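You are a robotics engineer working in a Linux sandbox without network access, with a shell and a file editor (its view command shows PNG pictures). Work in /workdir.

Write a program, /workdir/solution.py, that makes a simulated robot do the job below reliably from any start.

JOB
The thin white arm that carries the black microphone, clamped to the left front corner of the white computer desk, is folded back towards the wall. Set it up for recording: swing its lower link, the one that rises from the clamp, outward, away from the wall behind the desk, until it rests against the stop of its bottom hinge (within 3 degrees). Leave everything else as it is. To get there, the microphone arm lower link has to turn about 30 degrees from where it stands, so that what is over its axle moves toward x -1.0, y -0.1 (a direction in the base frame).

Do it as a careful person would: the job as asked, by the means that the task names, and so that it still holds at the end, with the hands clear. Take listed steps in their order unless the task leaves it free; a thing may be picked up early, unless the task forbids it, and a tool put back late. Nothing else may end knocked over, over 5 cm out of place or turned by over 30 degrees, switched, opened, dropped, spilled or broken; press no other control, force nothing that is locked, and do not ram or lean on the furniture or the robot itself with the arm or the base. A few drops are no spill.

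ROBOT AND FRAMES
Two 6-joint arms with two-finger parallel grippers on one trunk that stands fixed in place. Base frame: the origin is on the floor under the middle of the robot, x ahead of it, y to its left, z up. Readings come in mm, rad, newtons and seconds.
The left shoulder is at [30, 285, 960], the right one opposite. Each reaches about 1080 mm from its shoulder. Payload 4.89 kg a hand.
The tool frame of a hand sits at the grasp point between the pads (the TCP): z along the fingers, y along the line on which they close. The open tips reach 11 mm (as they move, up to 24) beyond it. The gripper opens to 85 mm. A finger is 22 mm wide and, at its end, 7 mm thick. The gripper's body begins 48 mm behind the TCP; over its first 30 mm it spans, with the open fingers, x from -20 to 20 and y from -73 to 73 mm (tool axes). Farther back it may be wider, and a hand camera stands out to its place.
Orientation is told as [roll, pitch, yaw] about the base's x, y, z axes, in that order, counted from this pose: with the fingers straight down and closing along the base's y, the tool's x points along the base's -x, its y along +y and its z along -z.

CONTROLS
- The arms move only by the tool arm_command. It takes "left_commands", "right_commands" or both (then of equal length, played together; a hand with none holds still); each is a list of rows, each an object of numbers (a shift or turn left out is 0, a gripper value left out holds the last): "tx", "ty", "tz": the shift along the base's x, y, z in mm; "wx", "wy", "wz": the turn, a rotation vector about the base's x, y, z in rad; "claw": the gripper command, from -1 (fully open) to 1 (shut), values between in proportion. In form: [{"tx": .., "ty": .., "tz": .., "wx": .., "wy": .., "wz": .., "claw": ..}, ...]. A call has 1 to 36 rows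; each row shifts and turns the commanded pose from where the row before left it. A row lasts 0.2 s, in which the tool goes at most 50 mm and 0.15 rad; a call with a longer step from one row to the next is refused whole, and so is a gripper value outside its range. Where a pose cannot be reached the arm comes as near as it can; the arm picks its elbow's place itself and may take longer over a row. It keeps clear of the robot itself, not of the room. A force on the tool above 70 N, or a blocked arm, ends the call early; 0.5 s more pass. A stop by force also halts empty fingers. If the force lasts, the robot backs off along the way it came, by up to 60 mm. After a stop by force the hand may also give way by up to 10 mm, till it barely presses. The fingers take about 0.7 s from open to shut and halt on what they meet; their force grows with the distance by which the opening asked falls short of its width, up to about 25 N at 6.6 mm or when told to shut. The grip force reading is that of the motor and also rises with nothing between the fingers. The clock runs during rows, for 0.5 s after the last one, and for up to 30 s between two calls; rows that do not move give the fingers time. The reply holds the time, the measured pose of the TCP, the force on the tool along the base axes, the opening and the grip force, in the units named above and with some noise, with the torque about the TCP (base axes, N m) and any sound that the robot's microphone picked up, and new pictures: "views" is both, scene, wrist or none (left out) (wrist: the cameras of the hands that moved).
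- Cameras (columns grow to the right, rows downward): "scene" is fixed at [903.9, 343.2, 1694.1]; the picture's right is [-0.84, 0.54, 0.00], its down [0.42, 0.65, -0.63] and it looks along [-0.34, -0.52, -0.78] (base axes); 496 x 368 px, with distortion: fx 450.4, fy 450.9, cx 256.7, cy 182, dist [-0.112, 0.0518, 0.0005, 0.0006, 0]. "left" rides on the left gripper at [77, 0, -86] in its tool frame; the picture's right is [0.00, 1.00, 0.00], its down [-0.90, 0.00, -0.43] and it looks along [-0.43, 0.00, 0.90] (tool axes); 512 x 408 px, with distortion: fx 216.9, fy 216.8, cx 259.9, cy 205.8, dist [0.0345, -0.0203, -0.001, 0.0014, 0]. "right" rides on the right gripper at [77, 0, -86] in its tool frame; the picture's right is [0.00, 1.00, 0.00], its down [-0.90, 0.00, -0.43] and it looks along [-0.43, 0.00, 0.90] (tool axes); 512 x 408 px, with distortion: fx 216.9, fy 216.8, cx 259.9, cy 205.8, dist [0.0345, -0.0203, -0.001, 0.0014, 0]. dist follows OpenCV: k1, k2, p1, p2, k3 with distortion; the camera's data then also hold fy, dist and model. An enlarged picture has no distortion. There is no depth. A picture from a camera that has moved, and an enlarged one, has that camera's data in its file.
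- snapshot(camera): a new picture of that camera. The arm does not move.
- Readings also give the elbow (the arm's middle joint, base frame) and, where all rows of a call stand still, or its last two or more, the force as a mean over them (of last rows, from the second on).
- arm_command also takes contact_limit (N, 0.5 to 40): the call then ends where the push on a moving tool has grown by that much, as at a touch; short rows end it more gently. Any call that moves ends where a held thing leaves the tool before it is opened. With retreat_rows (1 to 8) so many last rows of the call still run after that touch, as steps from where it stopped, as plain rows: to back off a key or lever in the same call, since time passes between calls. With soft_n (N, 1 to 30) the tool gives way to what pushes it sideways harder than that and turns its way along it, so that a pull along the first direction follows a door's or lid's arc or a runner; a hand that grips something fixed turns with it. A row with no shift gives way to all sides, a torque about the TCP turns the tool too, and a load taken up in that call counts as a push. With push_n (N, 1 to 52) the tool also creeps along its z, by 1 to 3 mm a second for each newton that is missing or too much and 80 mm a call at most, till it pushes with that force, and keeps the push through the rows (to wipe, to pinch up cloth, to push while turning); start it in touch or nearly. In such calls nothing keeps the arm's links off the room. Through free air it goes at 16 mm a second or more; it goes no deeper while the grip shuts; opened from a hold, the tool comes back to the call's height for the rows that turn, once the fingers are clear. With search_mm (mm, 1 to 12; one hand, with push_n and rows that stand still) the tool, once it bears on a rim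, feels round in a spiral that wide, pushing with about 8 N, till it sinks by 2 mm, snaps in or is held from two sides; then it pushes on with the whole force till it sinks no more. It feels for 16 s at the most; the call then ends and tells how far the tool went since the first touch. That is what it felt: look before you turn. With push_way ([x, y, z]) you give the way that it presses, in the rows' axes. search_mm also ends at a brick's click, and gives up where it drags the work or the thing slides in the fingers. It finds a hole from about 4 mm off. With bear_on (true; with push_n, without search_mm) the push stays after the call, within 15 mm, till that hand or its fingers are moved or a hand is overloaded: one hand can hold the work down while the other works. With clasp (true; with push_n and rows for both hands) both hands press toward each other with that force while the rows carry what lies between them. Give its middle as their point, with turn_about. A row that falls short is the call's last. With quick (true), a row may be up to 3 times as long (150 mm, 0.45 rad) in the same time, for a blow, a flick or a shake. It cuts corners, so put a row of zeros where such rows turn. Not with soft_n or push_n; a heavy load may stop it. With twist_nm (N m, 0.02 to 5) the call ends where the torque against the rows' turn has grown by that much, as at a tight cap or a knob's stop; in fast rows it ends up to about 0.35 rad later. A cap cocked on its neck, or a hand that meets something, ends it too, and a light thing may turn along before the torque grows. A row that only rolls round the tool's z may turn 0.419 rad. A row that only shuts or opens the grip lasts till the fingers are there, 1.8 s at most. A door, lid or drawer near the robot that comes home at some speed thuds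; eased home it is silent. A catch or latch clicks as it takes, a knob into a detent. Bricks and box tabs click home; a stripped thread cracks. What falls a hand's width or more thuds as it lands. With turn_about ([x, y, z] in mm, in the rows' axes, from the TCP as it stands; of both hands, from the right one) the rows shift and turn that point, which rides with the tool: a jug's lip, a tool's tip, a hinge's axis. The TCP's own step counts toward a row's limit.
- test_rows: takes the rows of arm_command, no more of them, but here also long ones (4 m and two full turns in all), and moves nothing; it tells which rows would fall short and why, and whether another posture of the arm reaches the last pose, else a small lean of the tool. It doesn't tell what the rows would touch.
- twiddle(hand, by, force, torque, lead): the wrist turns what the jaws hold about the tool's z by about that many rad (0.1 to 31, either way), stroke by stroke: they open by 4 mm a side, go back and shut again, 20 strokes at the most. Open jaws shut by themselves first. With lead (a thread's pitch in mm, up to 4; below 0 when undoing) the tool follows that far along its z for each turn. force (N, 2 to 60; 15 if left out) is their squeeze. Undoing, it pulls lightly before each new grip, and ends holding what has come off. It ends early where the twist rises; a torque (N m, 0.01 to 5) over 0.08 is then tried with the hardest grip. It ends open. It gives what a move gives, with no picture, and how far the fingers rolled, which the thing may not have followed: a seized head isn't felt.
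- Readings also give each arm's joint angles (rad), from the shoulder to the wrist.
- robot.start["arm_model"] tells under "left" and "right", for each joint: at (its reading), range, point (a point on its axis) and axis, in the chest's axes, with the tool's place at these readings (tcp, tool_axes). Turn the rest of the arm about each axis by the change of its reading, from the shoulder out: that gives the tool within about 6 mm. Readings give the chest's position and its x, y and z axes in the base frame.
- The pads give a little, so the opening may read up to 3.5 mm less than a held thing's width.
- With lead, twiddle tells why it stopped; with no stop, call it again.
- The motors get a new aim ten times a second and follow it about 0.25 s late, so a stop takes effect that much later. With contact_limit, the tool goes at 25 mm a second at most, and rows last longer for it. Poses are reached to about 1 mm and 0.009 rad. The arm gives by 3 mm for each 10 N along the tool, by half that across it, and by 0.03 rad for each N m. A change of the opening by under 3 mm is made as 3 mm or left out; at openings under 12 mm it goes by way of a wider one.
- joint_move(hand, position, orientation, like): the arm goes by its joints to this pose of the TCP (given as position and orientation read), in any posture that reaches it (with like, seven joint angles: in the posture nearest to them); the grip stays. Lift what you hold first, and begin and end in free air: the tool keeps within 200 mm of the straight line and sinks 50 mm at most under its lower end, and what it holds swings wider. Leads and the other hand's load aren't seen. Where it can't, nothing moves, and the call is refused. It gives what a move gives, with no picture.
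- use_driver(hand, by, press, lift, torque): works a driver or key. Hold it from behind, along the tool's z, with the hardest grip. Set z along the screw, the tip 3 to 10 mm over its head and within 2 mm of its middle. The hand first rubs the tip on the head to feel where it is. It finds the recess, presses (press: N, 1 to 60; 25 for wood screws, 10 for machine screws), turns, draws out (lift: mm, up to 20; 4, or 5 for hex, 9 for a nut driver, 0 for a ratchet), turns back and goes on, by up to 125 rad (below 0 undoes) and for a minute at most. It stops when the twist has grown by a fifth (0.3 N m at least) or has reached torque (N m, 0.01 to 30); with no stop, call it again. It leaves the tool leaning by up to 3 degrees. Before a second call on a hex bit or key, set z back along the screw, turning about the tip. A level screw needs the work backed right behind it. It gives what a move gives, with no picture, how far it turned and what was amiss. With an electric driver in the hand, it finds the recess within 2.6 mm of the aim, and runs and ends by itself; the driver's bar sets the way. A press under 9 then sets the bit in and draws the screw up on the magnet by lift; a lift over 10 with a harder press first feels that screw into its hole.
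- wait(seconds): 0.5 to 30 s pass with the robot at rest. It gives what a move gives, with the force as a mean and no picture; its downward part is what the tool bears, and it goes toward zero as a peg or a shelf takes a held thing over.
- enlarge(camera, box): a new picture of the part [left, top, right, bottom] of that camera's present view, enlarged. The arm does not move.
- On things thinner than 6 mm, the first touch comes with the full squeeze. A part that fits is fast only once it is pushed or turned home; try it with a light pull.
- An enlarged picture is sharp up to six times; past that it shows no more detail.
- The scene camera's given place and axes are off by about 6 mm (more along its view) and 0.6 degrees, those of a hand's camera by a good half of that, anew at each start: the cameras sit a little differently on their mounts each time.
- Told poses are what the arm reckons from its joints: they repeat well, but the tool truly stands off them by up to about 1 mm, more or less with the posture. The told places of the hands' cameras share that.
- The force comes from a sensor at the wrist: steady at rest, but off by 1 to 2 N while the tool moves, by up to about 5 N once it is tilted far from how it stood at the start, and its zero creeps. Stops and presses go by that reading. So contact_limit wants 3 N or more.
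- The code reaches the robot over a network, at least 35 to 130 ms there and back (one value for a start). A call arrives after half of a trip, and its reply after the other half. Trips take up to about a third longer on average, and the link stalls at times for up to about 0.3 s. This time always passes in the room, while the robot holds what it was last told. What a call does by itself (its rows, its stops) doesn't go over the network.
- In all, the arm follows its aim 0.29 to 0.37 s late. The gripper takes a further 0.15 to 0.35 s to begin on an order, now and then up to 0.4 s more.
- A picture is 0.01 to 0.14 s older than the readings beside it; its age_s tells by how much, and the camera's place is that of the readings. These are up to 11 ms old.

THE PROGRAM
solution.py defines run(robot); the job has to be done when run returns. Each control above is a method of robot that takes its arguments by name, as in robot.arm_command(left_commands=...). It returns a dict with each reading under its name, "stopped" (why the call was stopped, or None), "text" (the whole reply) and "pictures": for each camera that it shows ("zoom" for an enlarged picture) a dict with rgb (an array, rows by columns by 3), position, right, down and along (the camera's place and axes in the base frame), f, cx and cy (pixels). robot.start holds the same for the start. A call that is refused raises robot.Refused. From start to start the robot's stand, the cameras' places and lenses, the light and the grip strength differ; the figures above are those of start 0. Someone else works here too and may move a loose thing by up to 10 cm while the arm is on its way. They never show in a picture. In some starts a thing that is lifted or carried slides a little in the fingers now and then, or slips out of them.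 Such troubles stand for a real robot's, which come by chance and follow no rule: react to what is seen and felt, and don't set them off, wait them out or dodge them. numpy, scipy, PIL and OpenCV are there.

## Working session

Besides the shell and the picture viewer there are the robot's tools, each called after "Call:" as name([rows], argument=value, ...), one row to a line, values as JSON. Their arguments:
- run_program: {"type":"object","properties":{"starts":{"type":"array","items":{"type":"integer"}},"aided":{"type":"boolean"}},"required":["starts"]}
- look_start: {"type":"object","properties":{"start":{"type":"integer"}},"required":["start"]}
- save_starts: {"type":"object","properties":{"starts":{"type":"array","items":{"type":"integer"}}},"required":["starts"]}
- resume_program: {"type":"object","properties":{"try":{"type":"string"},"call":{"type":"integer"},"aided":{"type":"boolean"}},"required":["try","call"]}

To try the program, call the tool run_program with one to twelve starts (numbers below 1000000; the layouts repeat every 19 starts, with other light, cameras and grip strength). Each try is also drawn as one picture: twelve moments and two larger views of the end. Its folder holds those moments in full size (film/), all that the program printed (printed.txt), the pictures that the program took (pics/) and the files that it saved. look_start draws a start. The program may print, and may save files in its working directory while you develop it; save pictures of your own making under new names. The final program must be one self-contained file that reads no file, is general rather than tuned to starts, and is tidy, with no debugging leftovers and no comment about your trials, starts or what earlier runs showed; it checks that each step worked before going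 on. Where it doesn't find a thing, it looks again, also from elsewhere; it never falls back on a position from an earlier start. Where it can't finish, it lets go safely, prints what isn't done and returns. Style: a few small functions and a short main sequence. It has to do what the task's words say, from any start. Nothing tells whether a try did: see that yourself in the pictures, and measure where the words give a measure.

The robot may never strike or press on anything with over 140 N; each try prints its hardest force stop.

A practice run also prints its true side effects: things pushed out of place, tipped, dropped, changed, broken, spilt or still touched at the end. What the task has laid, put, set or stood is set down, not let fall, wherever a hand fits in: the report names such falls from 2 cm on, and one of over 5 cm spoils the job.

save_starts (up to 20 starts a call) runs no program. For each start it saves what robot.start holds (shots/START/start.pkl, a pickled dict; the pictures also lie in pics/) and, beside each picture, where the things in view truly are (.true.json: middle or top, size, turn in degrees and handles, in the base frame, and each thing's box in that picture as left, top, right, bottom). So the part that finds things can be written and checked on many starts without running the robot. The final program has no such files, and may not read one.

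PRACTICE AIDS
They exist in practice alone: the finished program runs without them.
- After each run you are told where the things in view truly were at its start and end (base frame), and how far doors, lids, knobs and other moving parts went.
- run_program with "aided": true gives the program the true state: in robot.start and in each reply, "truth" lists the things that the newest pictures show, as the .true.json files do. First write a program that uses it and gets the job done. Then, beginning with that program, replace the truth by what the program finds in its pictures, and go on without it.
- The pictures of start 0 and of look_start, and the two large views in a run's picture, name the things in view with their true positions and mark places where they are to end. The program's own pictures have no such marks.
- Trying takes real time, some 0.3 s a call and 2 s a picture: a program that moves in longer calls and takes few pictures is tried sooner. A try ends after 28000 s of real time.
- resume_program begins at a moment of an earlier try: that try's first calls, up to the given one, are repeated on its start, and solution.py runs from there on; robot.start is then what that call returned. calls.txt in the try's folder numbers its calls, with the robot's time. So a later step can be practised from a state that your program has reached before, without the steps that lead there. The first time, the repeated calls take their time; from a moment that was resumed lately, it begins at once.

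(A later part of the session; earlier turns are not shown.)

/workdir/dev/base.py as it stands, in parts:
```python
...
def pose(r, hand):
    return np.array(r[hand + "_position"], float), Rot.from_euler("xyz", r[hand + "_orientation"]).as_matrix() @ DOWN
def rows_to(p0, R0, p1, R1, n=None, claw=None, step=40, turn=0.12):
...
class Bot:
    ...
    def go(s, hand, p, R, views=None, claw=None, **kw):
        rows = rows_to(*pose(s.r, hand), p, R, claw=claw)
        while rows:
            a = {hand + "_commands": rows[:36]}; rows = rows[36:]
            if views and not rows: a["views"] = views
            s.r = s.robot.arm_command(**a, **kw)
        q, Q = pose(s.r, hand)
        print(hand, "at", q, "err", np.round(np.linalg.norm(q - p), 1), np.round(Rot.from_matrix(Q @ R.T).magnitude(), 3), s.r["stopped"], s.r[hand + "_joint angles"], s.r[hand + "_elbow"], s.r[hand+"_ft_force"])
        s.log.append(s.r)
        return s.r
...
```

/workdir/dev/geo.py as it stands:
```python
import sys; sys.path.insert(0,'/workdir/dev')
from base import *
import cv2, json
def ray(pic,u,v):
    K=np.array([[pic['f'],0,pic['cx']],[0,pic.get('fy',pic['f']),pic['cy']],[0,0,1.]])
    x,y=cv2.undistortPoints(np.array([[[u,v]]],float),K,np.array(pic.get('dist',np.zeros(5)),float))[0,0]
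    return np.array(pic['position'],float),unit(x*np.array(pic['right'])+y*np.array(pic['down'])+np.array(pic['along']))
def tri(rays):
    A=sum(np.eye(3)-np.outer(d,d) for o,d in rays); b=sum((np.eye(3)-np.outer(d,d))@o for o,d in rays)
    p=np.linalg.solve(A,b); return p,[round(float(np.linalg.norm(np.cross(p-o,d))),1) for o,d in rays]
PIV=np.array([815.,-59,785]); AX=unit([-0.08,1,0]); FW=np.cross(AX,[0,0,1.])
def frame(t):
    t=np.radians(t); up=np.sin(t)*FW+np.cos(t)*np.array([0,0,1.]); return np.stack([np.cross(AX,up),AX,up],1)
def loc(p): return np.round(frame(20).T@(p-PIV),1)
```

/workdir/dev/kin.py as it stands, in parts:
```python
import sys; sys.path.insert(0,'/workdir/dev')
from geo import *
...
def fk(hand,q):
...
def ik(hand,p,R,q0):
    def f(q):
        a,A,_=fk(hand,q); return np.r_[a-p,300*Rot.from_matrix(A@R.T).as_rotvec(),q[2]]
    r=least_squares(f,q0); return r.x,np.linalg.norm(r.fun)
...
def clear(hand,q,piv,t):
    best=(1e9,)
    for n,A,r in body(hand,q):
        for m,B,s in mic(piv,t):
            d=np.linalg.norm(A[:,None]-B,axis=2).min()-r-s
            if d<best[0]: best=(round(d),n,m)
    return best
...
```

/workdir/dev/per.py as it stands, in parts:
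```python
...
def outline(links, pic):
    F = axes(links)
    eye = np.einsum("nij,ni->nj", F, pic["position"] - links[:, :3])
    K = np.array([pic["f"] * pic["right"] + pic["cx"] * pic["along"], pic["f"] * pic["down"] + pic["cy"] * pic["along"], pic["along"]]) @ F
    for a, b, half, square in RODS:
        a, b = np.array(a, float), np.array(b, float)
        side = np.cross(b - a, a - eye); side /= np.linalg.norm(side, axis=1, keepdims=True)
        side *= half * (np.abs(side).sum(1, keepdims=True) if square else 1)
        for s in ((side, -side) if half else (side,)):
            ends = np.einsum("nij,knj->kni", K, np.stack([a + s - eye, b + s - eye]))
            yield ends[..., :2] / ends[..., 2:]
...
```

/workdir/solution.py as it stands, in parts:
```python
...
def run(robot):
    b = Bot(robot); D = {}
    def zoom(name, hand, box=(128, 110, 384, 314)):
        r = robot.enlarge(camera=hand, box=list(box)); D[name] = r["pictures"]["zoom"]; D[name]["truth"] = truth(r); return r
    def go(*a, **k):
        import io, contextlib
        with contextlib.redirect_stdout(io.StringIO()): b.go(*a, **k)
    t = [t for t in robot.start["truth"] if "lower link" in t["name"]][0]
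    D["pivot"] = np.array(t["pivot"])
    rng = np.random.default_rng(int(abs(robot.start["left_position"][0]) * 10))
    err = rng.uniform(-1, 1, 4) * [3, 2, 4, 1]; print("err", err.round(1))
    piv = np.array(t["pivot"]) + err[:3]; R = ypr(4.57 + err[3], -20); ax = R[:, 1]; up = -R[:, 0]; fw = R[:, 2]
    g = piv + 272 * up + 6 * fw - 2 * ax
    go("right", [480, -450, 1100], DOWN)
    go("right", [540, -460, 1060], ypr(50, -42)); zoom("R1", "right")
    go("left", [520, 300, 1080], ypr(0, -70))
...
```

```bash
cd /workdir && cat > dev/per2.py <<'EOF'
import numpy as np, cv2
from scipy import fft
from scipy.spatial.transform import Rotation
BINS = 36
LEAN = 0.6
RODS = [((0, 0, 20), (0, 0, 165), 5.5, True), ((0, 0, 165), (0, 0, 312), 5.5, True),
        ((25, 0, 32), (25, 0, 170), 4.7, True), ((25, 0, 170), (25, 0, 314), 4.7, True),
        ((0, 15.8, 41), (0, 15.8, 154), 4.3, False), ((0, -15.8, 41), (0, -15.8, 154), 4.3, False),
        ((0, -21, 156), (0, 21, 156), 1.5, False),
        ((-10, 7, 316), (43, 7, 314), 0, False), ((-10, -7, 316), (43, -7, 314), 0, False),
        ((43, 7, 314), (37, 7, 375), 0, False), ((43, -7, 314), (37, -7, 375), 0, False)]
def edge_maps(pic, sa=5.0, sc=1.1, noise=3, sur=3):
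    image = np.sqrt(pic["rgb"].astype(np.float32)).transpose(2, 0, 1)
    shape = image.shape[1:]
    spectrum = fft.rfft2(image)
    ky, kx = 2 * np.pi * fft.fftfreq(shape[0])[:, None], 2 * np.pi * fft.rfftfreq(shape[1])
    maps = []
    for angle in np.arange(BINS) * np.pi / BINS:
        along, across = kx * np.cos(angle) + ky * np.sin(angle), ky * np.cos(angle) - kx * np.sin(angle)
        gain = 1j * across * np.exp(-((sa * along) ** 2 + (sc * across) ** 2) / 2)
        maps.append(np.linalg.norm(fft.irfft2(spectrum * gain.astype(np.complex64), shape), axis=0))
    maps = np.array(maps)
    maps /= cv2.GaussianBlur(maps.max(0), (0, 0), sur) + noise * np.median(maps[:, ::4, ::4])
    maps[:, :3] = maps[:, -3:] = maps[:, :, :3] = maps[:, :, -3:] = 0
    return maps
def axes(links):
    links = np.asarray(links, float)
    return Rotation.from_euler("ZY", links[..., 3:], degrees=True).as_matrix() @ Rotation.from_euler("X", LEAN, degrees=True).as_matrix()
def outline(links, pic, rods=RODS):
    F = axes(links)
    eye = np.einsum("nij,ni->nj", F, pic["position"] - links[:, :3])
    K = np.array([pic["f"] * pic["right"] + pic["cx"] * pic["along"], pic["f"] * pic["down"] + pic["cy"] * pic["along"], pic["along"]]) @ F
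    for a, b, half, square in rods:
        a, b = np.array(a, float), np.array(b, float)
        side = np.cross(b - a, a - eye); side /= np.linalg.norm(side, axis=1, keepdims=True)
        side *= half * (np.abs(side).sum(1, keepdims=True) if square else 1)
        for s in ((side, -side) if half else (side,)):
            ends = np.einsum("nij,knj->kni", K, np.stack([a + s - eye, b + s - eye]))
            yield ends[..., :2] / ends[..., 2:]
def vscore(links, pic, maps, rods=RODS, n=10):
    t = ((np.arange(n) + .5) / n)[:, None, None]; out = []
    for p, q in outline(links, pic, rods):
        d = q - p
        k = np.rint(np.arctan2(d[:, 1], d[:, 0]) * BINS / np.pi).astype(int) % BINS
        uv = np.rint(p + t * d).astype(int)
        out.append(maps[k, uv[..., 1].clip(0, maps.shape[1] - 1), uv[..., 0].clip(0, maps.shape[2] - 1)].mean(0))
    return np.mean(out, 0)
def score(links, views, key="edges", **k):
    return np.mean([vscore(links, v, v[key], **k) for v in views], 0)
def refine(links, views, spread, rng, rounds=10, n=150, key="edges"):
    links = np.atleast_2d(links)
    for size in np.geomspace(1, 0.08, rounds):
        step = rng.normal(size=(len(links), n, 5)) * spread * size; step[:, 0] = 0
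        tries = links[:, None] + step
        F = axes(links)
        flat = tries.reshape(-1, 5)
        flat[:, :3] = (links[:, None, :3] + np.einsum("kij,knj->kni", F, step[..., :3] + [0, 0, 170])).reshape(-1, 3) - axes(flat) @ [0, 0, 170]
        s = score(flat, views, key).reshape(len(links), n)
        links = tries[np.arange(len(links)), s.argmax(1)]
    return links, s.max(1)
EOF
cat > /tmp/ev.py <<'EOF'
import sys; sys.path.insert(0,'/workdir/dev')
import pickle, time, glob
from per2 import *
np.set_printoptions(suppress=True,precision=2,linewidth=200)
rng=np.random.default_rng(0)
def mid(l): return l[...,:3]+axes(l)@[0,0,170]
for f in sorted(glob.glob('/workdir/runs/00[67]_*/views.pkl'))[int(sys.argv[1])::2]:
    D=pickle.load(open(f,'rb')); V=[D[k] for k in ('R1','L1','L2')]
    t=time.time()
    for v in V:
        v['edges']=edge_maps(v); v['soft']=np.array([cv2.GaussianBlur(m,(0,0),2.5) for m in v['edges']])
    t1=time.time()
    G=np.stack(np.meshgrid(np.arange(650,1001,8.),np.arange(-260,201,8.),[780.],[5.7],np.arange(-15,36,2.)),-1).reshape(-1,5)
    s=score(G,V,'soft',rods=RODS[:6],n=5); t2=time.time()
    true=np.r_[D['pivot']+[1.8,0,0],4.57,18.95]
    o=np.argsort(-s); near=np.linalg.norm(mid(G[o[:3000]])-mid(true),axis=1)<15
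    L,sc=refine(G[o[:40]],V,np.array([5,5,25,2,1.5]),rng); t3=time.time()
    far=o[:3000][np.linalg.norm(mid(G[o[:3000]])-mid(true),axis=1)>40][:40]
    Lf,sf=refine(G[far],V,np.array([5,5,25,2,1.5]),rng); sf[np.linalg.norm((mid(Lf)-mid(true))[:,:2],axis=1)<25]=0
    b=L[sc.argmax()]
    print(f[-17:-10],'rank',near.argmax(),near[:40].sum(),'coarse',s[o[0]].round(2),s[far[0]].round(2),'err',axes(true).T@(mid(b)-mid(true)),b[3:],'score',sc.max().round(2),np.array([vscore(b[None],v,v['edges'])[0] for v in V]),'false',sf.max().round(2),np.diff([t,t1,t2,t3]).round(1),flush=True)
EOF
(python3 /tmp/ev.py 0 > /tmp/o0 & python3 /tmp/ev.py 1 > /tmp/o1; wait; cat /tmp/o0 /tmp/o1)
```

```text
_start0 rank 0 35 coarse 0.6 0.48 err [ 1.12  4.19 -0.  ] [ 3.16 19.3 ] score 0.67 [0.71 0.6  0.69] false 0.55 [2.4 1.8 2.1]
_start2 rank 0 33 coarse 0.59 0.48 err [-1.62 -2.62 10.58] [ 4.35 19.07] score 0.68 [0.59 0.73 0.73] false 0.58 [1.5 1.6 1.6]
start11 rank 0 33 coarse 0.62 0.47 err [-2.2  -0.52  3.1 ] [ 4.41 19.32] score 0.68 [0.68 0.67 0.69] false 0.55 [1.5 1.1 1.3]
_start4 rank 0 35 coarse 0.62 0.48 err [-0.76  2.9   3.18] [ 3.96 19.35] score 0.72 [0.77 0.68 0.7 ] false 0.58 [1.2 0.9 1.2]
_start6 rank 0 37 coarse 0.61 0.47 err [1.29 1.78 0.37] [ 3.61 19.17] score 0.7 [0.68 0.7  0.72] false 0.54 [1.2 1.  1.3]
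_start8 rank 0 33 coarse 0.6 0.46 err [-1.97 -2.97 -0.32] [ 3.63 19.09] score 0.67 [0.63 0.68 0.7 ] false 0.55 [1.2 1.  1.3]
_start1 rank 0 34 coarse 0.6 0.48 err [2.46 1.78 8.01] [ 4.25 19.08] score 0.68 [0.61 0.71 0.72] false 0.56 [2.4 1.7 2. ]
start10 rank 0 34 coarse 0.62 0.5 err [-1.05 -1.09 -0.71] [ 4.32 19.43] score 0.7 [0.68 0.67 0.74] false 0.57 [1.9 1.6 2.1]
_start3 rank 0 36 coarse 0.6 0.46 err [ 4.8  -1.74  1.24] [ 3.74 19.09] score 0.65 [0.66 0.6  0.7 ] false 0.54 [1.9 1.6 2.1]
_start5 rank 0 34 coarse 0.61 0.46 err [-0.46 -3.19  1.16] [ 3.58 19.71] score 0.71 [0.71 0.71 0.71] false 0.55 [1.8 1.6 2. ]
_start7 rank 0 32 coarse 0.62 0.48 err [-2.26  1.34  2.07] [ 3.75 19.74] score 0.68 [0.65 0.67 0.71] false 0.58 [1.8 1.6 2.1]
_start9 rank 0 33 coarse 0.61 0.48 err [ 4.24 -1.43 -0.99] [ 4.14 19.25] score 0.69 [0.8  0.56 0.7 ] false 0.54 [2.1 1.8 2. ]
```

```bash
cd /workdir && cat > /tmp/ev2.py <<'EOF'
import sys; sys.path.insert(0,'/workdir/dev')
import pickle, time, glob
from per2 import *
np.set_printoptions(suppress=True,precision=2,linewidth=200)
rng=np.random.default_rng(0); bad=int(sys.argv[2])
def mid(l,z=170): return l[...,:3]+axes(l)@[0,0,z]
def prep(v):
    if bad:
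        im=cv2.GaussianBlur(v['rgb'].astype(np.float32),(0,0),1.2)*.7; v['rgb']=(im+rng.normal(size=im.shape)*4).clip(0,255).astype(np.uint8)
    v['edges']=edge_maps(v); v['soft']=np.array([cv2.GaussianBlur(m,(0,0),2.5) for m in v['edges']]); return v
for f in sorted(glob.glob('/workdir/runs/007_*/views.pkl'))[int(sys.argv[1])::2]:
    D=pickle.load(open(f,'rb')); V=[prep(D[k]) for k in ('N1','N2','N3')]
    true=np.r_[D['pivot']+[1.8,0,0],4.57,18.95]
    st=true+rng.uniform(-1,1,5)*[5,5,15,2,1]
    L,sc=refine(np.tile(st,(8,1)),V,np.array([4,4,15,1.5,.7]),rng,rounds=12); b=L[sc.argmax()]
    Lf,sf=refine(true+rng.choice([-1,1],(30,5))*rng.uniform(.4,1,(30,5))*[100,100,20,3,10],V,np.array([5,5,20,2,1.5]),rng)
    print(f[-17:-10],'grip err',axes(true).T@(mid(b,270)-mid(true,270)),b[3:],'score',sc.max().round(2),(sc>sc.max()-.02).sum(),np.array([vscore(b[None],v,v['edges'])[0] for v in V]),'false',sf.max().round(2),end=' ')
    E=[prep(D[k]) for k in ('Rend','Send')]
    G=np.tile(b,(60,1)); G[:,4]=b[4]-np.linspace(-5,40,60)
    L,sc=refine(G[np.argsort(-score(G,E,'soft'))[:8]],E,np.array([3,3,8,1.5,.7]),rng); e=L[sc.argmax()]
    Lf,sf=refine(G[(G[:,4]>-3)][::5],E,np.array([3,3,8,1.5,.7]),rng)
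    print('| end turn',(b[4]-e[4]).round(1),'true',20-D['Rend']['truth']['lower link'],'sc',sc.max().round(2),np.array([vscore(e[None],v,v['edges'])[0] for v in E]),'false',sf.max().round(2),e[:4]-b[:4],flush=True)
EOF
for bad in 0 1; do (python3 /tmp/ev2.py 0 $bad > /tmp/o0 & python3 /tmp/ev2.py 1 $bad > /tmp/o1; wait; cat /tmp/o0 /tmp/o1); echo; done
```

```text
start10 grip err [-0.05 -1.36 -1.86] [ 4.61 18.85] score 0.82 7 [0.69 0.78 0.99] false 0.5 | end turn 29.9 true 30.0 sc 0.63 [0.72 0.54] false 0.49 [ 0.19 -1.53  7.28 -1.87]
_start3 grip err [ 2.13 -0.12 -2.93] [ 4.2  18.86] score 0.8 6 [0.69 0.72 0.98] false 0.47 | end turn 29.2 true 30.0 sc 0.62 [0.73 0.52] false 0.5 [-5.91 -0.68  5.85  2.83]
_start5 grip err [ 0.21 -2.85 -2.85] [ 4.49 19.29] score 0.8 7 [0.68 0.68 1.04] false 0.54 | end turn 29.0 true 30.0 sc 0.63 [0.69 0.57] false 0.53 [-2.76 -1.12  1.97 -0.78]
_start7 grip err [ 0.26 -1.38 -0.62] [ 4.13 19.17] score 0.82 8 [0.7  0.77 1.  ] false 0.44 | end turn 29.3 true 29.7 sc 0.62 [0.69 0.54] false 0.48 [-6.04 -3.95  6.51 -2.21]
_start9 grip err [ 1.58 -0.65 -2.39] [ 4.24 19.41] score 0.79 7 [0.65 0.73 0.99] false 0.47 | end turn 30.4 true 30.0 sc 0.68 [0.8  0.56] false 0.53 [ 4.67 -0.12 -0.28  1.49]
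start11 grip err [-1.8  -1.35  2.36] [ 4.42 19.05] score 0.76 2 [0.66 0.7  0.93] false 0.51 | end turn 27.9 true 30.0 sc 0.63 [0.67 0.58] false 0.53 [-5.62 -1.33 -1.16  0.04]
_start4 grip err [1.13 2.44 1.05] [ 4.46 19.16] score 0.81 4 [0.69 0.77 0.97] false 0.47 | end turn 29.7 true 30.0 sc 0.68 [0.71 0.65] false 0.51 [-1.4   0.32 -4.11 -0.43]
_start6 grip err [1.17 1.16 0.27] [ 3.84 19.01] score 0.77 7 [0.67 0.72 0.92] false 0.51 | end turn 30.1 true 30.0 sc 0.64 [0.73 0.55] false 0.5 [-0.31 -3.45  5.28 -2.68]
_start8 grip err [-1.49 -1.19 -0.23] [ 4.53 18.81] score 0.8 8 [0.7  0.72 0.97] false 0.46 | end turn 28.9 true 30.0 sc 0.63 [0.64 0.62] false 0.54 [-1.35 -0.14 -1.58 -0.78]

start10 grip err [ 0.1  -1.36 -1.88] [ 4.4  18.85] score 0.64 8 [0.56 0.6  0.75] false 0.48 | end turn 29.9 true 30.0 sc 0.5 [0.51 0.49] false 0.42 [ 2.07 -1.38  0.03 -1.48]
_start3 grip err [ 1.86 -0.08 -3.2 ] [ 4.25 18.58] score 0.64 8 [0.58 0.57 0.76] false 0.45 | end turn 28.4 true 30.0 sc 0.51 [0.56 0.46] false 0.41 [-8.56 -1.54  6.2  -0.43]
_start5 grip err [ 0.56 -3.07  0.87] [ 4.19 19.23] score 0.64 6 [0.58 0.57 0.77] false 0.45 | end turn 28.9 true 30.0 sc 0.51 [0.54 0.48] false 0.42 [-4.53 -1.35 -1.34 -0.47]
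_start7 grip err [ 1.01 -1.44  3.7 ] [ 4.09 19.3 ] score 0.65 8 [0.59 0.61 0.75] false 0.49 | end turn 29.4 true 29.7 sc 0.5 [0.5  0.49] false 0.41 [-5.74 -3.45 -2.7  -1.73]
_start9 grip err [ 1.84 -0.59 -2.75] [ 4.27 19.45] score 0.64 8 [0.54 0.57 0.79] false 0.48 | end turn 30.6 true 30.0 sc 0.54 [0.62 0.46] false 0.42 [ 5.06  0.84 -0.01  3.15]
start11 grip err [-2.22 -1.25  2.32] [ 4.56 18.87] score 0.63 8 [0.56 0.57 0.76] false 0.48 | end turn 28.5 true 30.0 sc 0.52 [0.55 0.48] false 0.45 [-0.51 -1.56 -0.58 -2.25]
_start4 grip err [1.46 2.3  1.59] [ 4.38 19.24] score 0.64 8 [0.56 0.59 0.75] false 0.44 | end turn 30.3 true 30.0 sc 0.53 [0.54 0.53] false 0.43 [ 0.54  1.37 -1.46 -0.42]
_start6 grip err [1.07 1.   0.16] [ 3.98 18.98] score 0.62 8 [0.56 0.58 0.72] false 0.44 | end turn 30.0 true 30.0 sc 0.51 [0.57 0.46] false 0.44 [-0.42 -2.88  5.4  -3.03]
_start8 grip err [-1.12 -1.56  0.29] [ 4.21 18.92] score 0.64 8 [0.58 0.56 0.78] false 0.49 | end turn 28.6 true 30.0 sc 0.51 [0.52 0.51] false 0.43 [-3.43 -0.89  0.41 -1.16]
```

```bash
cd /workdir && cat > solution.py <<'EOF'
"""Swing the microphone arm's lower link away from the wall until it rests on its stop.

The link is found by matching its outline to the edges in several hand-camera pictures.
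The left hand pinches its bare bars and pulls it round the hinge until the stop is felt;
the microphone swings toward the right arm, which therefore waits at the side.

A link pose is [x, y, z, heading, tilt]: the hinge in mm, and in degrees the direction
toward the wall and the link's tilt that way. Link axes: x toward the wall, y along the
hinge, z up the link.
"""
import cv2
import numpy as np
from scipy import fft
from scipy.spatial.transform import Rotation

SWING, TOLERANCE = 30.0, 3.0  # degrees
WALL_HEADING = np.degrees(np.arctan2(0.1, 1.0))

# The link's shape, as rods in link axes: from, to, half width, square in section.
RODS = [
    ((0, 0, 20), (0, 0, 165), 5.5, True),  # front bar
    ((0, 0, 165), (0, 0, 312), 5.5, True),
    ((25, 0, 32), (25, 0, 170), 4.7, True),  # rear bar
    ((25, 0, 170), (25, 0, 314), 4.7, True),
    ((0, 15.8, 41), (0, 15.8, 154), 4.3, False),  # springs and their cross pin
    ((0, -15.8, 41), (0, -15.8, 154), 4.3, False),
    ((0, -21, 156), (0, 21, 156), 1.5, False),
    ((-10, 7, 316), (43, 7, 314), 0, False),  # rims of the elbow plates
    ((-10, -7, 316), (43, -7, 314), 0, False),
    ((43, 7, 314), (37, 7, 375), 0, False),
    ((43, -7, 314), (37, -7, 375), 0, False),
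]
SIDE_LEAN = Rotation.from_euler("x", 0.6, degrees=True).as_matrix()  # bars against hinge
MIDDLE = np.array([0.0, 0.0, 175.0])
GRIP = np.array([9.0, 0.0, 275.0])  # bare bars, between the spring wires and the plates
BAR_WIDTHS = (7.0, 15.0)
STANDOFF = 130.0

# Sets of places to search from: hand, position, heading, pitch.
LOOKOUTS = [
    [("right", (520, -460, 1060), 48, -42), ("left", (640, 320, 1060), -52, -42),
     ("left", (560, 130, 1060), -24, -42)],
    [("right", (470, -440, 1100), 38, -45), ("left", (560, 360, 1100), -40, -45),
     ("left", (500, 130, 1080), -12, -42)],
]
CLOSE_VIEWS = [(0, -20), (-30, -27), (-60, -35)]  # heading and pitch in link axes
CLOSE_RANGE = 320.0
CAMERA_PLACE, CAMERA_AXIS = np.array([77.0, 0, -86.0]), np.array([-0.43, 0, 0.90])
VIEW_BOX = [100, 85, 412, 335]
DIRECTIONS = 36
MIN_CLARITY = 1.5

FINGERS_DOWN = np.diag([-1.0, 1.0, -1.0])
ROW_KEYS = ("tx", "ty", "tz", "wx", "wy", "wz")


class Trouble(Exception):
    """A step did not work."""


# ---- Seeing ----

def link_axes(links):
    return Rotation.from_euler("ZY", links[..., 3:], degrees=True).as_matrix() @ SIDE_LEAN


def edge_maps(rgb):
    """Edge strength for each direction and pixel, against the local contrast and the grain."""
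    shape = rgb.shape[:2]
    spectrum = fft.rfft2(np.sqrt(rgb.astype(np.float32)).transpose(2, 0, 1))
    ky, kx = 2 * np.pi * fft.fftfreq(shape[0])[:, None], 2 * np.pi * fft.rfftfreq(shape[1])
    maps = np.empty((DIRECTIONS, *shape), np.float32)
    for k, angle in enumerate(np.arange(DIRECTIONS) * np.pi / DIRECTIONS):
        along = kx * np.cos(angle) + ky * np.sin(angle)
        across = ky * np.cos(angle) - kx * np.sin(angle)
        gain = 1j * across * np.exp(-((5.0 * along) ** 2 + (1.1 * across) ** 2) / 2)
        maps[k] = np.linalg.norm(fft.irfft2(spectrum * gain.astype(np.complex64), shape), axis=0)
    maps /= cv2.GaussianBlur(maps.max(0), (0, 0), 3) + 3 * np.median(maps) + 1e-6
    maps[:, :3] = maps[:, -3:] = maps[:, :, :3] = maps[:, :, -3:] = 0
    return maps


def look(robot, hand):
    """An undistorted picture from this hand, with its sharp and its blurred edge maps."""
    view = robot.enlarge(camera=hand, box=VIEW_BOX)["pictures"]["zoom"]
    sharp = edge_maps(view["rgb"])
    blurred = np.array([cv2.GaussianBlur(m, (0, 0), 2.5) for m in sharp])
    return dict(view, sharp=sharp, blurred=blurred)


def outline(links, view):
    """The two ends, in pixels, of each edge that the link shows in each of these poses."""
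    axes = link_axes(links)
    eye = np.einsum("nij,ni->nj", axes, view["position"] - links[:, :3])
    lens = np.array([[view["f"], 0, view["cx"]], [0, view["f"], view["cy"]], [0, 0, 1]])
    camera = lens @ np.array([view["right"], view["down"], view["along"]]) @ axes
    for start, end, half, square in RODS:
        side = np.cross(np.subtract(end, start), start - eye)
        side /= np.linalg.norm(side, axis=1, keepdims=True)
        side *= half * (np.abs(side).sum(1, keepdims=True) if square else 1)
        for shift in (side, -side) if half else (side,):
            ends = np.einsum("nij,knj->kni", camera, [start + shift - eye, end + shift - eye])
            yield ends[..., :2] / np.maximum(ends[..., 2:], 1.0)


def match(links, views, kind="sharp", samples=10):
    """Mean edge strength under the outline, for each link pose."""
    parts = ((np.arange(samples) + 0.5) / samples)[:, None, None]
    strengths = []
    for view in views:
        _, rows, columns = view[kind].shape
        for start, end in outline(links, view):
            span = end - start
            direction = np.rint(np.arctan2(span[:, 1], span[:, 0]) / np.pi * DIRECTIONS).astype(int)
            u, v = np.rint(start + parts * span).astype(int).transpose(2, 0, 1)
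            found = view[kind][direction % DIRECTIONS, v.clip(0, rows - 1), u.clip(0, columns - 1)]
            strengths.append(found.mean(0))
    return np.mean(strengths, 0)


def nudged(link, steps):
    """Link poses shifted along the link's own axes and turned about its middle."""
    poses = link + steps
    middles = link[:3] + (MIDDLE + steps[:, :3]) @ link_axes(link).T
    poses[:, :3] = middles - link_axes(poses) @ MIDDLE
    return poses


def refine(link, views, random):
    """The best matching pose near this one, by a narrowing random search."""
    for size in np.geomspace(1, 0.06, 12):
        steps = random.normal(size=(250, 5)) * [5, 5, 20, 2, 1.2] * size
        poses = np.vstack([link, nudged(link, steps)])
        link = poses[match(poses, views).argmax()]
    return link


def fit(guesses, views):
    """The link pose that the views show near one of the guesses, or None if none stands out."""
    random = np.random.default_rng(0)
    likely = guesses[np.argsort(-match(guesses, views, "blurred", samples=5))[:16]]
    poses = np.array([refine(guess, views, random) for guess in likely])
    scores = match(poses, views)
    link = poses[scores.argmax()]
    clutter = match(nudged(link, random.normal(size=(300, 5)) * [30, 30, 30, 0, 0]), views).mean()
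    return link if scores.max() > MIN_CLARITY * clutter else None


def grid(*values):
    return np.stack(np.meshgrid(*values), -1).reshape(-1, len(values)).astype(float)


# ---- Moving ----

def aimed(heading, pitch):
    """Tool axes with the fingers pointing that way, closing level, the camera below them."""
    return Rotation.from_euler("ZY", [heading, -90 - pitch], degrees=True).as_matrix() @ FINGERS_DOWN


def tool_pose(robot, hand="left"):
    reading = robot.wait(seconds=0.5)
    turn = Rotation.from_euler("xyz", reading[hand + "_orientation"])
    return np.array(reading[hand + "_position"]), turn.as_matrix() @ FINGERS_DOWN


def even_rows(shift, turn, count):
    return [dict(zip(ROW_KEYS, (np.r_[shift, turn] / count).tolist()))] * count


def move(robot, hand, position, axes, **guard):
    """Take the tool straight to this pose."""
    here, now = tool_pose(robot, hand)
    shift, turn = position - here, Rotation.from_matrix(axes @ now.T).as_rotvec()
    count = int(max(np.linalg.norm(shift) / 35, np.linalg.norm(turn) / 0.1)) + 1
    reading = robot.arm_command(**{hand + "_commands": even_rows(shift, turn, count)}, **guard)
    if reading["stopped"] or np.linalg.norm(reading[hand + "_position"] - position) > 15:
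        raise Trouble(f"the {hand} hand fell short: {reading['stopped'] or 'out of reach'}")


def hand_tilt(robot, link):
    """The tilt of the link if its grip point lies between the left fingers."""
    x, _, z = link_axes(link).T @ (tool_pose(robot)[0] - link[:3])
    return link[4] + np.degrees(np.arctan2(x, z) - np.arctan2(GRIP[0], GRIP[2]))


def holds_bar(reading):
    return BAR_WIDTHS[0] < reading["left_width"] < BAR_WIDTHS[1]


# ---- The steps ----

def search(robot):
    """Find the link anywhere at desk height in front of the robot."""
    guesses = grid(np.arange(650, 1001, 8), np.arange(-260, 201, 8), [780],
                   [WALL_HEADING], np.arange(-15, 36, 2))
    for places in LOOKOUTS:
        views = []
        for hand, position, heading, pitch in places:
            move(robot, hand, np.array(position), aimed(heading, pitch))
            views.append(look(robot, hand))
        link = fit(guesses, views)
        if link is not None and (link := inspect(robot, link)) is not None:
            return link
    raise Trouble("the link was not found")


def inspect(robot, link):
    """Measure the link's pose from close by, ending with the hand clear at its side."""
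    views = []
    for heading, pitch in CLOSE_VIEWS:
        axes = link_axes(link) @ aimed(heading, pitch)
        camera = link[:3] + link_axes(link) @ MIDDLE - CLOSE_RANGE * axes @ CAMERA_AXIS
        move(robot, "left", camera - axes @ CAMERA_PLACE, axes, contact_limit=12)
        views.append(look(robot, "left"))
    near = np.arange(-20, 21, 5)
    return fit(link + grid(near, near, [0], [0], np.arange(-12, 12.1, 1.5)), views)


def grasp(robot, link):
    """Pinch the bars from the front, giving way so that the arm is not pushed aside."""
    axes = link_axes(link) @ aimed(0, 0)
    point = link[:3] + link_axes(link) @ GRIP
    move(robot, "left", point - STANDOFF * axes[:, 2], axes, contact_limit=12)
    move(robot, "left", point, axes, contact_limit=7)
    robot.arm_command(left_commands=[{"claw": 0.4}])
    if not holds_bar(robot.arm_command(left_commands=[{"claw": 1}] + [{}] * 6, soft_n=3)):
        raise Trouble("the fingers did not close on the bars")


def pull(robot, link, degrees, per_row, limit):
    """Draw the held link round its hinge; True if a change of force ended the pull."""
    heading = np.radians(link[3])
    turn = np.radians(degrees) * np.array([np.sin(heading), -np.cos(heading), 0])
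    rows = even_rows(np.zeros(3), turn, min(36, int(np.ceil(degrees / per_row))))
    reading = robot.arm_command(left_commands=rows, soft_n=4, contact_limit=limit,
                                turn_about=(link[:3] - tool_pose(robot)[0]).tolist())
    if not holds_bar(reading):
        raise Trouble("the link slipped out of the fingers")
    return bool(reading["stopped"])


def swing(robot, link, goal):
    """Pull most of the way, then creep on until the link twice refuses to follow."""
    most = link[4] - goal - 2 * TOLERANCE
    slack = most < 1 or pull(robot, link, most, 0.75, 35)
    tilt, refusals = hand_tilt(robot, link), 0
    for _ in range(12):
        # From slack, the force has to outgrow the hinge's friction as well.
        slack = pull(robot, link, 3, 0.25, 14 if slack else 8)
        before, tilt = tilt, hand_tilt(robot, link)
        refusals = refusals + 1 if slack and before - tilt < 0.5 else 0
        if refusals == 2:
            return
        if tilt < goal - 3 * TOLERANCE:
            break
    raise Trouble("no stop was felt")


def let_go(robot):
    """Open the left hand and draw it straight back."""
    robot.arm_command(left_commands=[{"claw": -1}])
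    position, axes = tool_pose(robot)
    move(robot, "left", position - STANDOFF * axes[:, 2], axes, contact_limit=12)


def attempt(robot, link, goal):
    """One grasp, swing and release: whether the stop was felt, and the link's likely pose."""
    felt_stop, tilt = False, link[4]
    try:
        grasp(robot, link)
        try:
            swing(robot, link, goal)
            felt_stop = True
        finally:
            tilt = hand_tilt(robot, link)
    except (Trouble, robot.Refused) as trouble:
        print(f"Letting go: {trouble}")
    let_go(robot)
    return felt_stop, np.r_[link[:4], tilt]


def run(robot):
    try:
        link = search(robot)
        first_tilt = link[4]
        for _ in range(4):
            felt_stop, link = attempt(robot, link, first_tilt - SWING)
            link = inspect(robot, link)
            if link is None:
                link = search(robot)
            turned = first_tilt - link[4]
            if felt_stop and turned > SWING - TOLERANCE:
                print(f"Done: the lower link turned {turned:.1f} degrees and rests on its stop.")
                return
        raise Trouble(f"it has turned {turned:.1f} degrees")
    except (Trouble, robot.Refused) as trouble:
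        print(f"Not done: the lower link is not known to rest on its stop ({trouble}).")
EOF
cat > /tmp/paths.py <<'EOF'
import sys; sys.path.insert(0,'/workdir/dev'); sys.path.insert(0,'/workdir')
from kin import *
import solution as S_
np.set_printoptions(suppress=True,precision=2,linewidth=200)
def path(hand,q,p1,R1,piv,t,name,show=True):
    p0,R0,_=fk(hand,q); w=Rot.from_matrix(R1@R0.T).as_rotvec(); best=(1e9,); q6=9; low=1e9; emax=0
    for s in np.linspace(0,1,9)[1:]:
        q,e=ik(hand,p0+s*(p1-p0),Rot.from_rotvec(w*s).as_matrix()@R0,q); best=min(best,clear(hand,q,piv,t)); q6=min(q6,abs(q[5])); emax=max(emax,e)
        p,R,P=fk(hand,q); low=min(low,(p+R@[77,0,-86])[2]-25,p[2]-20)
    if show: print(f'  {name:10s}',p1.round(),q.round(2),'clear',best,'q6min',round(q6,2),'handlow',round(low),'w1',P[4].round(),round(emax,1))
    return q,best
def view(link,h,p):
    A=S_.link_axes(link); R=A@S_.aimed(h,p); return link[:3]+A@S_.MIDDLE-S_.CLOSE_RANGE*R@S_.CAMERA_AXIS-R@S_.CAMERA_PLACE,R
for s in (0,2):
    d=pickle.load(open(f'/workdir/shots/{s}/start.pkl','rb')); piv=np.array([[815,-59,785],[815,-9,785],[865,-9,785]][s],float); print(s)
    Q={h:np.array(d[h+'_joint angles']) for h in('left','right')}
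    for h,p,a,b in S_.LOOKOUTS[0]: Q[h],_=path(h,Q[h],np.array(p,float),S_.aimed(a,b),piv,20,'look '+h)
    q=Q['left']
    for t in (20,-10):
        link=np.r_[piv,4.57,t-1]; A=S_.link_axes(link); R=A@S_.aimed(0,0); g=piv+A@S_.GRIP
        if t==-10:
            q,_=ik('left',g,R,q); q,_=path('left',q,g-130*R[:,2],R,piv,t,'back')
        for h,p in S_.CLOSE_VIEWS: q,_=path('left',q,*view(link,h,p),piv,t,f'view{h} {t}')
        qs=q
        q,_=path('left',q,g-130*R[:,2],R,piv,t,'standoff'); q,_=path('left',q,g,R,piv,t,'grip')
    Q['left']=qs
    if s==0:
      for L in S_.LOOKOUTS:
        for h,p,a,b in L: Q[h],_=path(h,Q[h],np.array(p,float),S_.aimed(a,b),piv,-10,'relook '+h)
      path('left',Q['left'],*view(link,0,-20),piv,-10,'view0')
r=[]
for s in range(19):
    d=pickle.load(open(f'/workdir/shots/{s}/start.pkl','rb')); piv=np.array([[815,-59,785],[815,-9,785],[865,-9,785]][s%3 if s<18 else 2],float)
    r.append([path(h,np.array(d[h+'_joint angles']),np.array(p,float),S_.aimed(a,b),piv,20,'',False)[1][0] for h,p,a,b in S_.LOOKOUTS[0][:2]])
print(r)
EOF
python3 /tmp/paths.py
```

```text
0
  look right [ 520. -460. 1060.] [-0.83 -0.26 -0.    2.19  1.82  0.74 -1.72] clear (102, 'w3', 'mount') q6min 0.74 handlow 1035 w1 [ 239. -606. 1233.] 0.0
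  look left  [ 640.  320. 1060.] [-0.38  0.04  0.    2.05  2.39  0.78 -1.16] clear (268, 'w3', 'mount') q6min 0.78 handlow 1035 w1 [ 394.  545. 1192.] 0.0
  look left  [ 560.  130. 1060.] [ 0.23 -0.01 -0.    2.23  3.05  1.43 -0.13] clear (315, 'w3', 'cable') q6min 0.82 handlow 1035 w1 [ 359.  342. 1148.] 0.0
  view0 20   [ 677.  -72. 1030.] [0.67 0.59 0.   1.5  2.83 2.13 0.52] clear (177, 'w3', 'cable') q6min 1.54 handlow 1000 w1 [ 510.   58. 1116.] 0.0
  view-30 20 [ 707.   34. 1046.] [0.29 0.39 0.   1.75 2.94 1.37 0.02] clear (171, 'w3', 'cable') q6min 1.37 handlow 1003 w1 [ 528.  271. 1140.] 0.0
  view-60 20 [ 786.  110. 1047.] [ 0.01  0.52  0.    1.45  2.34  0.82 -0.67] clear (201, 'w3', 'upper link') q6min 0.82 handlow 1026 w1 [ 633.  404. 1177.] 0.0
  standoff   [ 790.  -64. 1084.] [ 0.6   0.81 -0.    1.23  3.2   2.2   0.24] clear (129, 'w3', 'upper link') q6min 0.92 handlow 1015 w1 [ 600.   46. 1072.] 0.0
  grip       [ 913.  -54. 1042.] [0.5  1.09 0.   0.82 3.09 2.11 0.2 ] clear (61, 'w3', 'upper link') q6min 2.11 handlow 972 w1 [ 712.   57. 1028.] 0.0
  back       [ 645.  -76. 1032.] [ 0.76  1.04 -0.    1.35  4.24  2.39 -0.22] clear (69, 'w3', 'upper link') q6min 2.27 handlow 915 w1 [515. -21. 890.] 0.0
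  view0 -10  [574. -80. 929.] [ 0.85  0.95 -0.    1.65  3.91  2.49  0.2 ] clear (136, 'w3', 'cable') q6min 2.41 handlow 841 w1 [414.   3. 870.] 0.0
  view-30 -10 [590.  25. 961.] [ 0.46  0.63 -0.    2.15  4.04  1.62 -0.09] clear (153, 'elbow', 'mount') q6min 1.62 handlow 847 w1 [407. 242. 939.] 0.0
  view-60 -10 [ 657.  100. 1004.] [ 0.06  0.39 -0.    2.08  3.36  0.89 -0.67] clear (201, 'w3', 'upper link') q6min 0.89 handlow 897 w1 [ 464.  390. 1046.] 0.0
  standoff   [ 645.  -76. 1032.] [ 0.76  1.04  0.    1.35  4.24  2.39 -0.22] clear (129, 'w3', 'upper link') q6min 1.03 handlow 915 w1 [515. -21. 890.] 0.0
  grip       [ 772.  -65. 1057.] [ 0.62  1.13  0.    1.06  4.01  2.26 -0.17] clear (61, 'w3', 'upper link') q6min 2.26 handlow 918 w1 [629.   5. 914.] 0.0
  relook right [ 520. -460. 1060.] [-0.83 -0.26 -0.    2.19  1.82  0.74 -1.72] clear (113, 'elbow', 'mic') q6min 0.74 handlow 1035 w1 [ 239. -606. 1233.] 0.0
  relook left [ 640.  320. 1060.] [-0.38  0.04  0.    2.05  2.39  0.78 -1.16] clear (226, 'w3', 'upper link') q6min 0.77 handlow 966 w1 [ 394.  545. 1192.] 0.0
  relook left [ 560.  130. 1060.] [ 0.23 -0.01  0.    2.23  3.05  1.43 -0.13] clear (200, 'w3', 'upper link') q6min 0.82 handlow 1035 w1 [ 359.  342. 1148.] 0.0
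  relook right [ 470. -440. 1100.] [-0.89 -0.54  0.    2.25  1.74  0.79 -1.54] clear (119, 'elbow', 'mic') q6min 0.74 handlow 1041 w1 [ 174. -548. 1269.] 0.0
  relook left [ 560.  360. 1100.] [-0.5  -0.28  0.    2.19  2.26  0.85 -1.07] clear (225, 'w3', 'upper link') q6min 0.85 handlow 1041 w1 [ 285.  536. 1237.] 0.0
  relook left [ 500.  130. 1080.] [ 0.39 -0.13  0.    2.28  2.97  1.7   0.12] clear (195, 'w3', 'upper link') q6min 0.9 handlow 1055 w1 [ 310.  311. 1168.] 0.0
  view0      [574. -80. 929.] [ 0.85  0.95 -0.    1.65  3.91  2.49  0.2 ] clear (130, 'w3', 'cable') q6min 1.81 handlow 841 w1 [414.   3. 870.] 0.0
2
  look right [ 520. -460. 1060.] [-0.83 -0.26  0.    2.19  1.82  0.74 -1.72] clear (225, 'w3', 'mount') q6min 0.74 handlow 1035 w1 [ 239. -606. 1233.] 0.0
  look left  [ 640.  320. 1060.] [-0.38  0.04  0.    2.05  2.39  0.78 -1.16] clear (284, 'w3', 'mount') q6min 0.78 handlow 1035 w1 [ 394.  545. 1192.] 0.0
  look left  [ 560.  130. 1060.] [ 0.23 -0.01 -0.    2.23  3.05  1.43 -0.13] clear (315, 'w3', 'cable') q6min 0.82 handlow 1035 w1 [ 359.  342. 1148.] 0.0
  view0 20   [ 727.  -22. 1030.] [0.56 0.6  0.   1.5  2.88 2.06 0.43] clear (177, 'w3', 'cable') q6min 1.53 handlow 1000 w1 [ 547.  108. 1113.] 0.0
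  view-30 20 [ 757.   84. 1046.] [ 0.19  0.43  0.    1.69  2.9   1.3  -0.06] clear (171, 'w3', 'cable') q6min 1.3 handlow 1003 w1 [ 562.  317. 1141.] 0.0
  view-60 20 [ 836.  160. 1047.] [-0.06  0.61 -0.    1.3   2.2   0.8  -0.76] clear (201, 'w3', 'upper link') q6min 0.8 handlow 1026 w1 [ 672.  447. 1183.] 0.0
  standoff   [ 840.  -14. 1084.] [0.5  0.83 0.   1.21 3.22 2.11 0.2 ] clear (129, 'w3', 'upper link') q6min 0.88 handlow 1015 w1 [ 639.   98. 1071.] 0.0
  grip       [ 963.   -4. 1042.] [ 0.41  1.13 -0.    0.74  3.06  2.03  0.16] clear (61, 'w3', 'upper link') q6min 2.03 handlow 972 w1 [ 752.  109. 1028.] 0.0
  back       [ 695.  -26. 1032.] [ 0.64  1.02 -0.    1.4   4.24  2.28 -0.18] clear (69, 'w3', 'upper link') q6min 2.17 handlow 915 w1 [554.  42. 889.] 0.0
  view0 -10  [624. -30. 929.] [ 0.73  0.94 -0.    1.7   3.98  2.37  0.15] clear (121, 'elbow', 'mount') q6min 2.29 handlow 841 w1 [453.  60. 869.] 0.0
  view-30 -10 [640.  75. 961.] [ 0.3   0.63  0.    2.13  4.02  1.48 -0.14] clear (136, 'elbow', 'mount') q6min 1.48 handlow 847 w1 [437. 295. 939.] 0.0
  view-60 -10 [ 707.  150. 1004.] [-0.05  0.43  0.    1.99  3.25  0.81 -0.76] clear (201, 'w3', 'upper link') q6min 0.81 handlow 897 w1 [ 496.  433. 1050.] 0.0
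  standoff   [ 695.  -26. 1032.] [ 0.64  1.02 -0.    1.4   4.24  2.28 -0.18] clear (120, 'elbow', 'mount') q6min 0.93 handlow 915 w1 [554.  42. 889.] 0.0
  grip       [ 822.  -15. 1057.] [ 0.52  1.13 -0.    1.06  3.99  2.16 -0.14] clear (61, 'w3', 'upper link') q6min 2.16 handlow 918 w1 [668.  65. 913.] 0.0
[[102, 268], [129, 270], [225, 284], [112, 286], [127, 201], [173, 239], [146, 281], [143, 233], [160, 244], [160, 305], [203, 249], [223, 268], [117, 237], [125, 222], [151, 244], [181, 231], [124, 266], [189, 308], [194, 268]]
```

```bash
cd /workdir && cat > /tmp/ev3.py <<'EOF'
import sys; sys.path.insert(0,'/workdir')
import pickle, time, glob
import solution as S
from solution import *
np.set_printoptions(suppress=True,precision=2,linewidth=200)
rng=np.random.default_rng(0); bad=int(sys.argv[2])
def mid(l,z=170): return l[...,:3]+link_axes(l)@[0,0,z]
def prep(v):
    if bad:
        im=cv2.GaussianBlur(v['rgb'].astype(np.float32),(0,0),1.2)*.7; v['rgb']=(im+rng.normal(size=im.shape)*4).clip(0,255).astype(np.uint8)
    v['sharp']=edge_maps(v['rgb']); v['blurred']=np.array([cv2.GaussianBlur(m,(0,0),2.5) for m in v['sharp']]); return v
S.MIN_CLARITY=0
def clar(l,V):
    s=match(l[None],V)[0]; c=match(nudged(l,rng.normal(size=(300,5))*[30,30,30,0,0]),V)
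    far=nudged(l,rng.normal(size=(1500,5))*[80,80,30,0,8]); f=match(far,V)
    return np.array([s,s/c.mean(),(s-f.mean())/f.std(),s/np.percentile(f,95)])
G=grid(np.arange(650, 1001, 8), np.arange(-260, 201, 8), [780],[WALL_HEADING], np.arange(-15, 36, 2))
for f in sorted(glob.glob('/workdir/runs/007_*/views.pkl'))[int(sys.argv[1])::2][:4]:
    D=pickle.load(open(f,'rb')); true=np.r_[D['pivot']+[1.8,0,0],4.57,18.95]
    V=[prep(D[k]) for k in ('R1','L1','L2')]
    l=fit(G,V); lf=fit(G[np.linalg.norm(mid(G)-mid(true),axis=1)>60],V)
    print(f[-12:-10],'far',np.linalg.norm(mid(l)-mid(true)).round(),clar(l,V),'false',np.linalg.norm(mid(lf)-mid(true)).round(),clar(lf,V),end=' | ')
    V=[prep(D[k]) for k in ('N1','N2','N3')]; near=np.arange(-20,21,5); g=grid(near,near,[0],[0],np.arange(-12,12.1,1.5))
    l=fit(l+g,V); F=[fit(true+np.r_[o,0,0,0]+g,V) for o in ([60,0],[0,60],[0,-60],[-60,-60],[100,-100])]
    print('near',link_axes(true).T@(mid(l,275)-mid(true,275)),clar(l,V),'false',np.max([clar(x,V) for x in F],0),flush=True)
EOF
for bad in 0 1; do (python3 /tmp/ev3.py 0 $bad > /tmp/o0 & python3 /tmp/ev3.py 1 $bad > /tmp/o1; wait; cat /tmp/o0 /tmp/o1); echo; done
```

```text
10 far 2.0 [0.7  2.   7.68 1.94] false 34.0 [0.54 1.68 4.81 1.47] | near [-0.56 -1.23 -1.84] [0.82 2.52 7.41 2.13] false [0.73 2.22 6.21 1.91]
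t3 far 5.0 [0.66 1.87 6.79 1.78] false 261.0 [0.44 1.38 3.34 1.28] | near [ 1.96 -0.14 -3.09] [0.8  2.37 6.99 2.03] false [0.69 2.09 5.58 1.75]
t5 far 4.0 [0.71 2.04 7.42 1.93] false 35.0 [0.51 1.57 4.26 1.37] | near [ 0.88 -2.86  0.42] [0.8  2.35 6.97 2.04] false [0.67 1.98 5.37 1.7 ]
t7 far 4.0 [0.68 1.96 7.18 1.85] false 39.0 [0.52 1.63 4.57 1.47] | near [ 0.29 -1.46 -0.7 ] [0.83 2.53 7.55 2.17] false [0.69 2.14 5.77 1.81]
11 far 4.0 [0.68 1.92 7.09 1.85] false 17.0 [0.51 1.52 4.34 1.4 ] | near [-2.19 -1.21  2.1 ] [0.77 2.31 6.57 1.96] false [0.66 1.98 5.21 1.71]
t4 far 4.0 [0.72 2.03 7.61 1.95] false 28.0 [0.49 1.48 3.95 1.32] | near [1.33 2.35 1.87] [0.81 2.43 7.03 2.07] false [0.7  2.15 5.58 1.8 ]
t6 far 2.0 [0.7  2.   7.17 1.86] false 41.0 [0.52 1.62 3.98 1.33] | near [ 1.22  1.02 -0.96] [0.77 2.34 6.67 2.02] false [0.67 2.02 5.49 1.75]
t8 far 4.0 [0.67 1.95 6.89 1.85] false 42.0 [0.47 1.44 3.72 1.28] | near [-1.25 -1.37 -0.17] [0.8  2.43 7.06 2.07] false [0.67 2.04 5.21 1.72]

10 far 2.0 [0.57 1.73 6.17 1.61] false 37.0 [0.49 1.53 4.85 1.4 ] | near [ 0.34 -1.4  -1.81] [0.64 1.99 6.   1.75] false [0.55 1.73 4.77 1.55]
t3 far 6.0 [0.56 1.7  6.17 1.59] false 254.0 [0.41 1.31 3.03 1.22] | near [ 2.   -0.21 -3.12] [0.64 2.01 5.9  1.74] false [0.58 1.83 5.03 1.6 ]
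t5 far 3.0 [0.6  1.75 6.29 1.66] false 36.0 [0.46 1.44 3.85 1.27] | near [ 0.32 -2.87  0.81] [0.64 1.95 5.66 1.73] false [0.58 1.77 4.89 1.55]
t7 far 3.0 [0.58 1.7  6.4  1.62] false 51.0 [0.48 1.53 4.36 1.34] | near [ 0.25 -1.29 -0.84] [0.65 2.07 6.23 1.81] false [0.57 1.78 5.   1.58]
11 far 6.0 [0.57 1.74 5.99 1.6 ] false 17.0 [0.46 1.41 4.2  1.35] | near [-2.36 -1.27  2.16] [0.63 1.94 5.72 1.71] false [0.56 1.75 4.85 1.56]
t4 far 4.0 [0.58 1.76 6.47 1.66] false 48.0 [0.46 1.46 3.93 1.3 ] | near [0.94 2.69 5.56] [0.64 2.03 5.81 1.76] false [0.57 1.82 4.8  1.58]
t6 far 3.0 [0.57 1.66 5.91 1.57] false 276.0 [0.42 1.35 3.44 1.25] | near [1.16 1.01 0.  ] [0.62 1.94 5.58 1.7 ] false [0.55 1.73 4.63 1.53]
t8 far 4.0 [0.55 1.63 5.98 1.57] false 17.0 [0.46 1.41 3.99 1.32] | near [-1.25 -1.5   0.11] [0.64 2.02 5.94 1.77] false [0.58 1.77 4.95 1.57]
```

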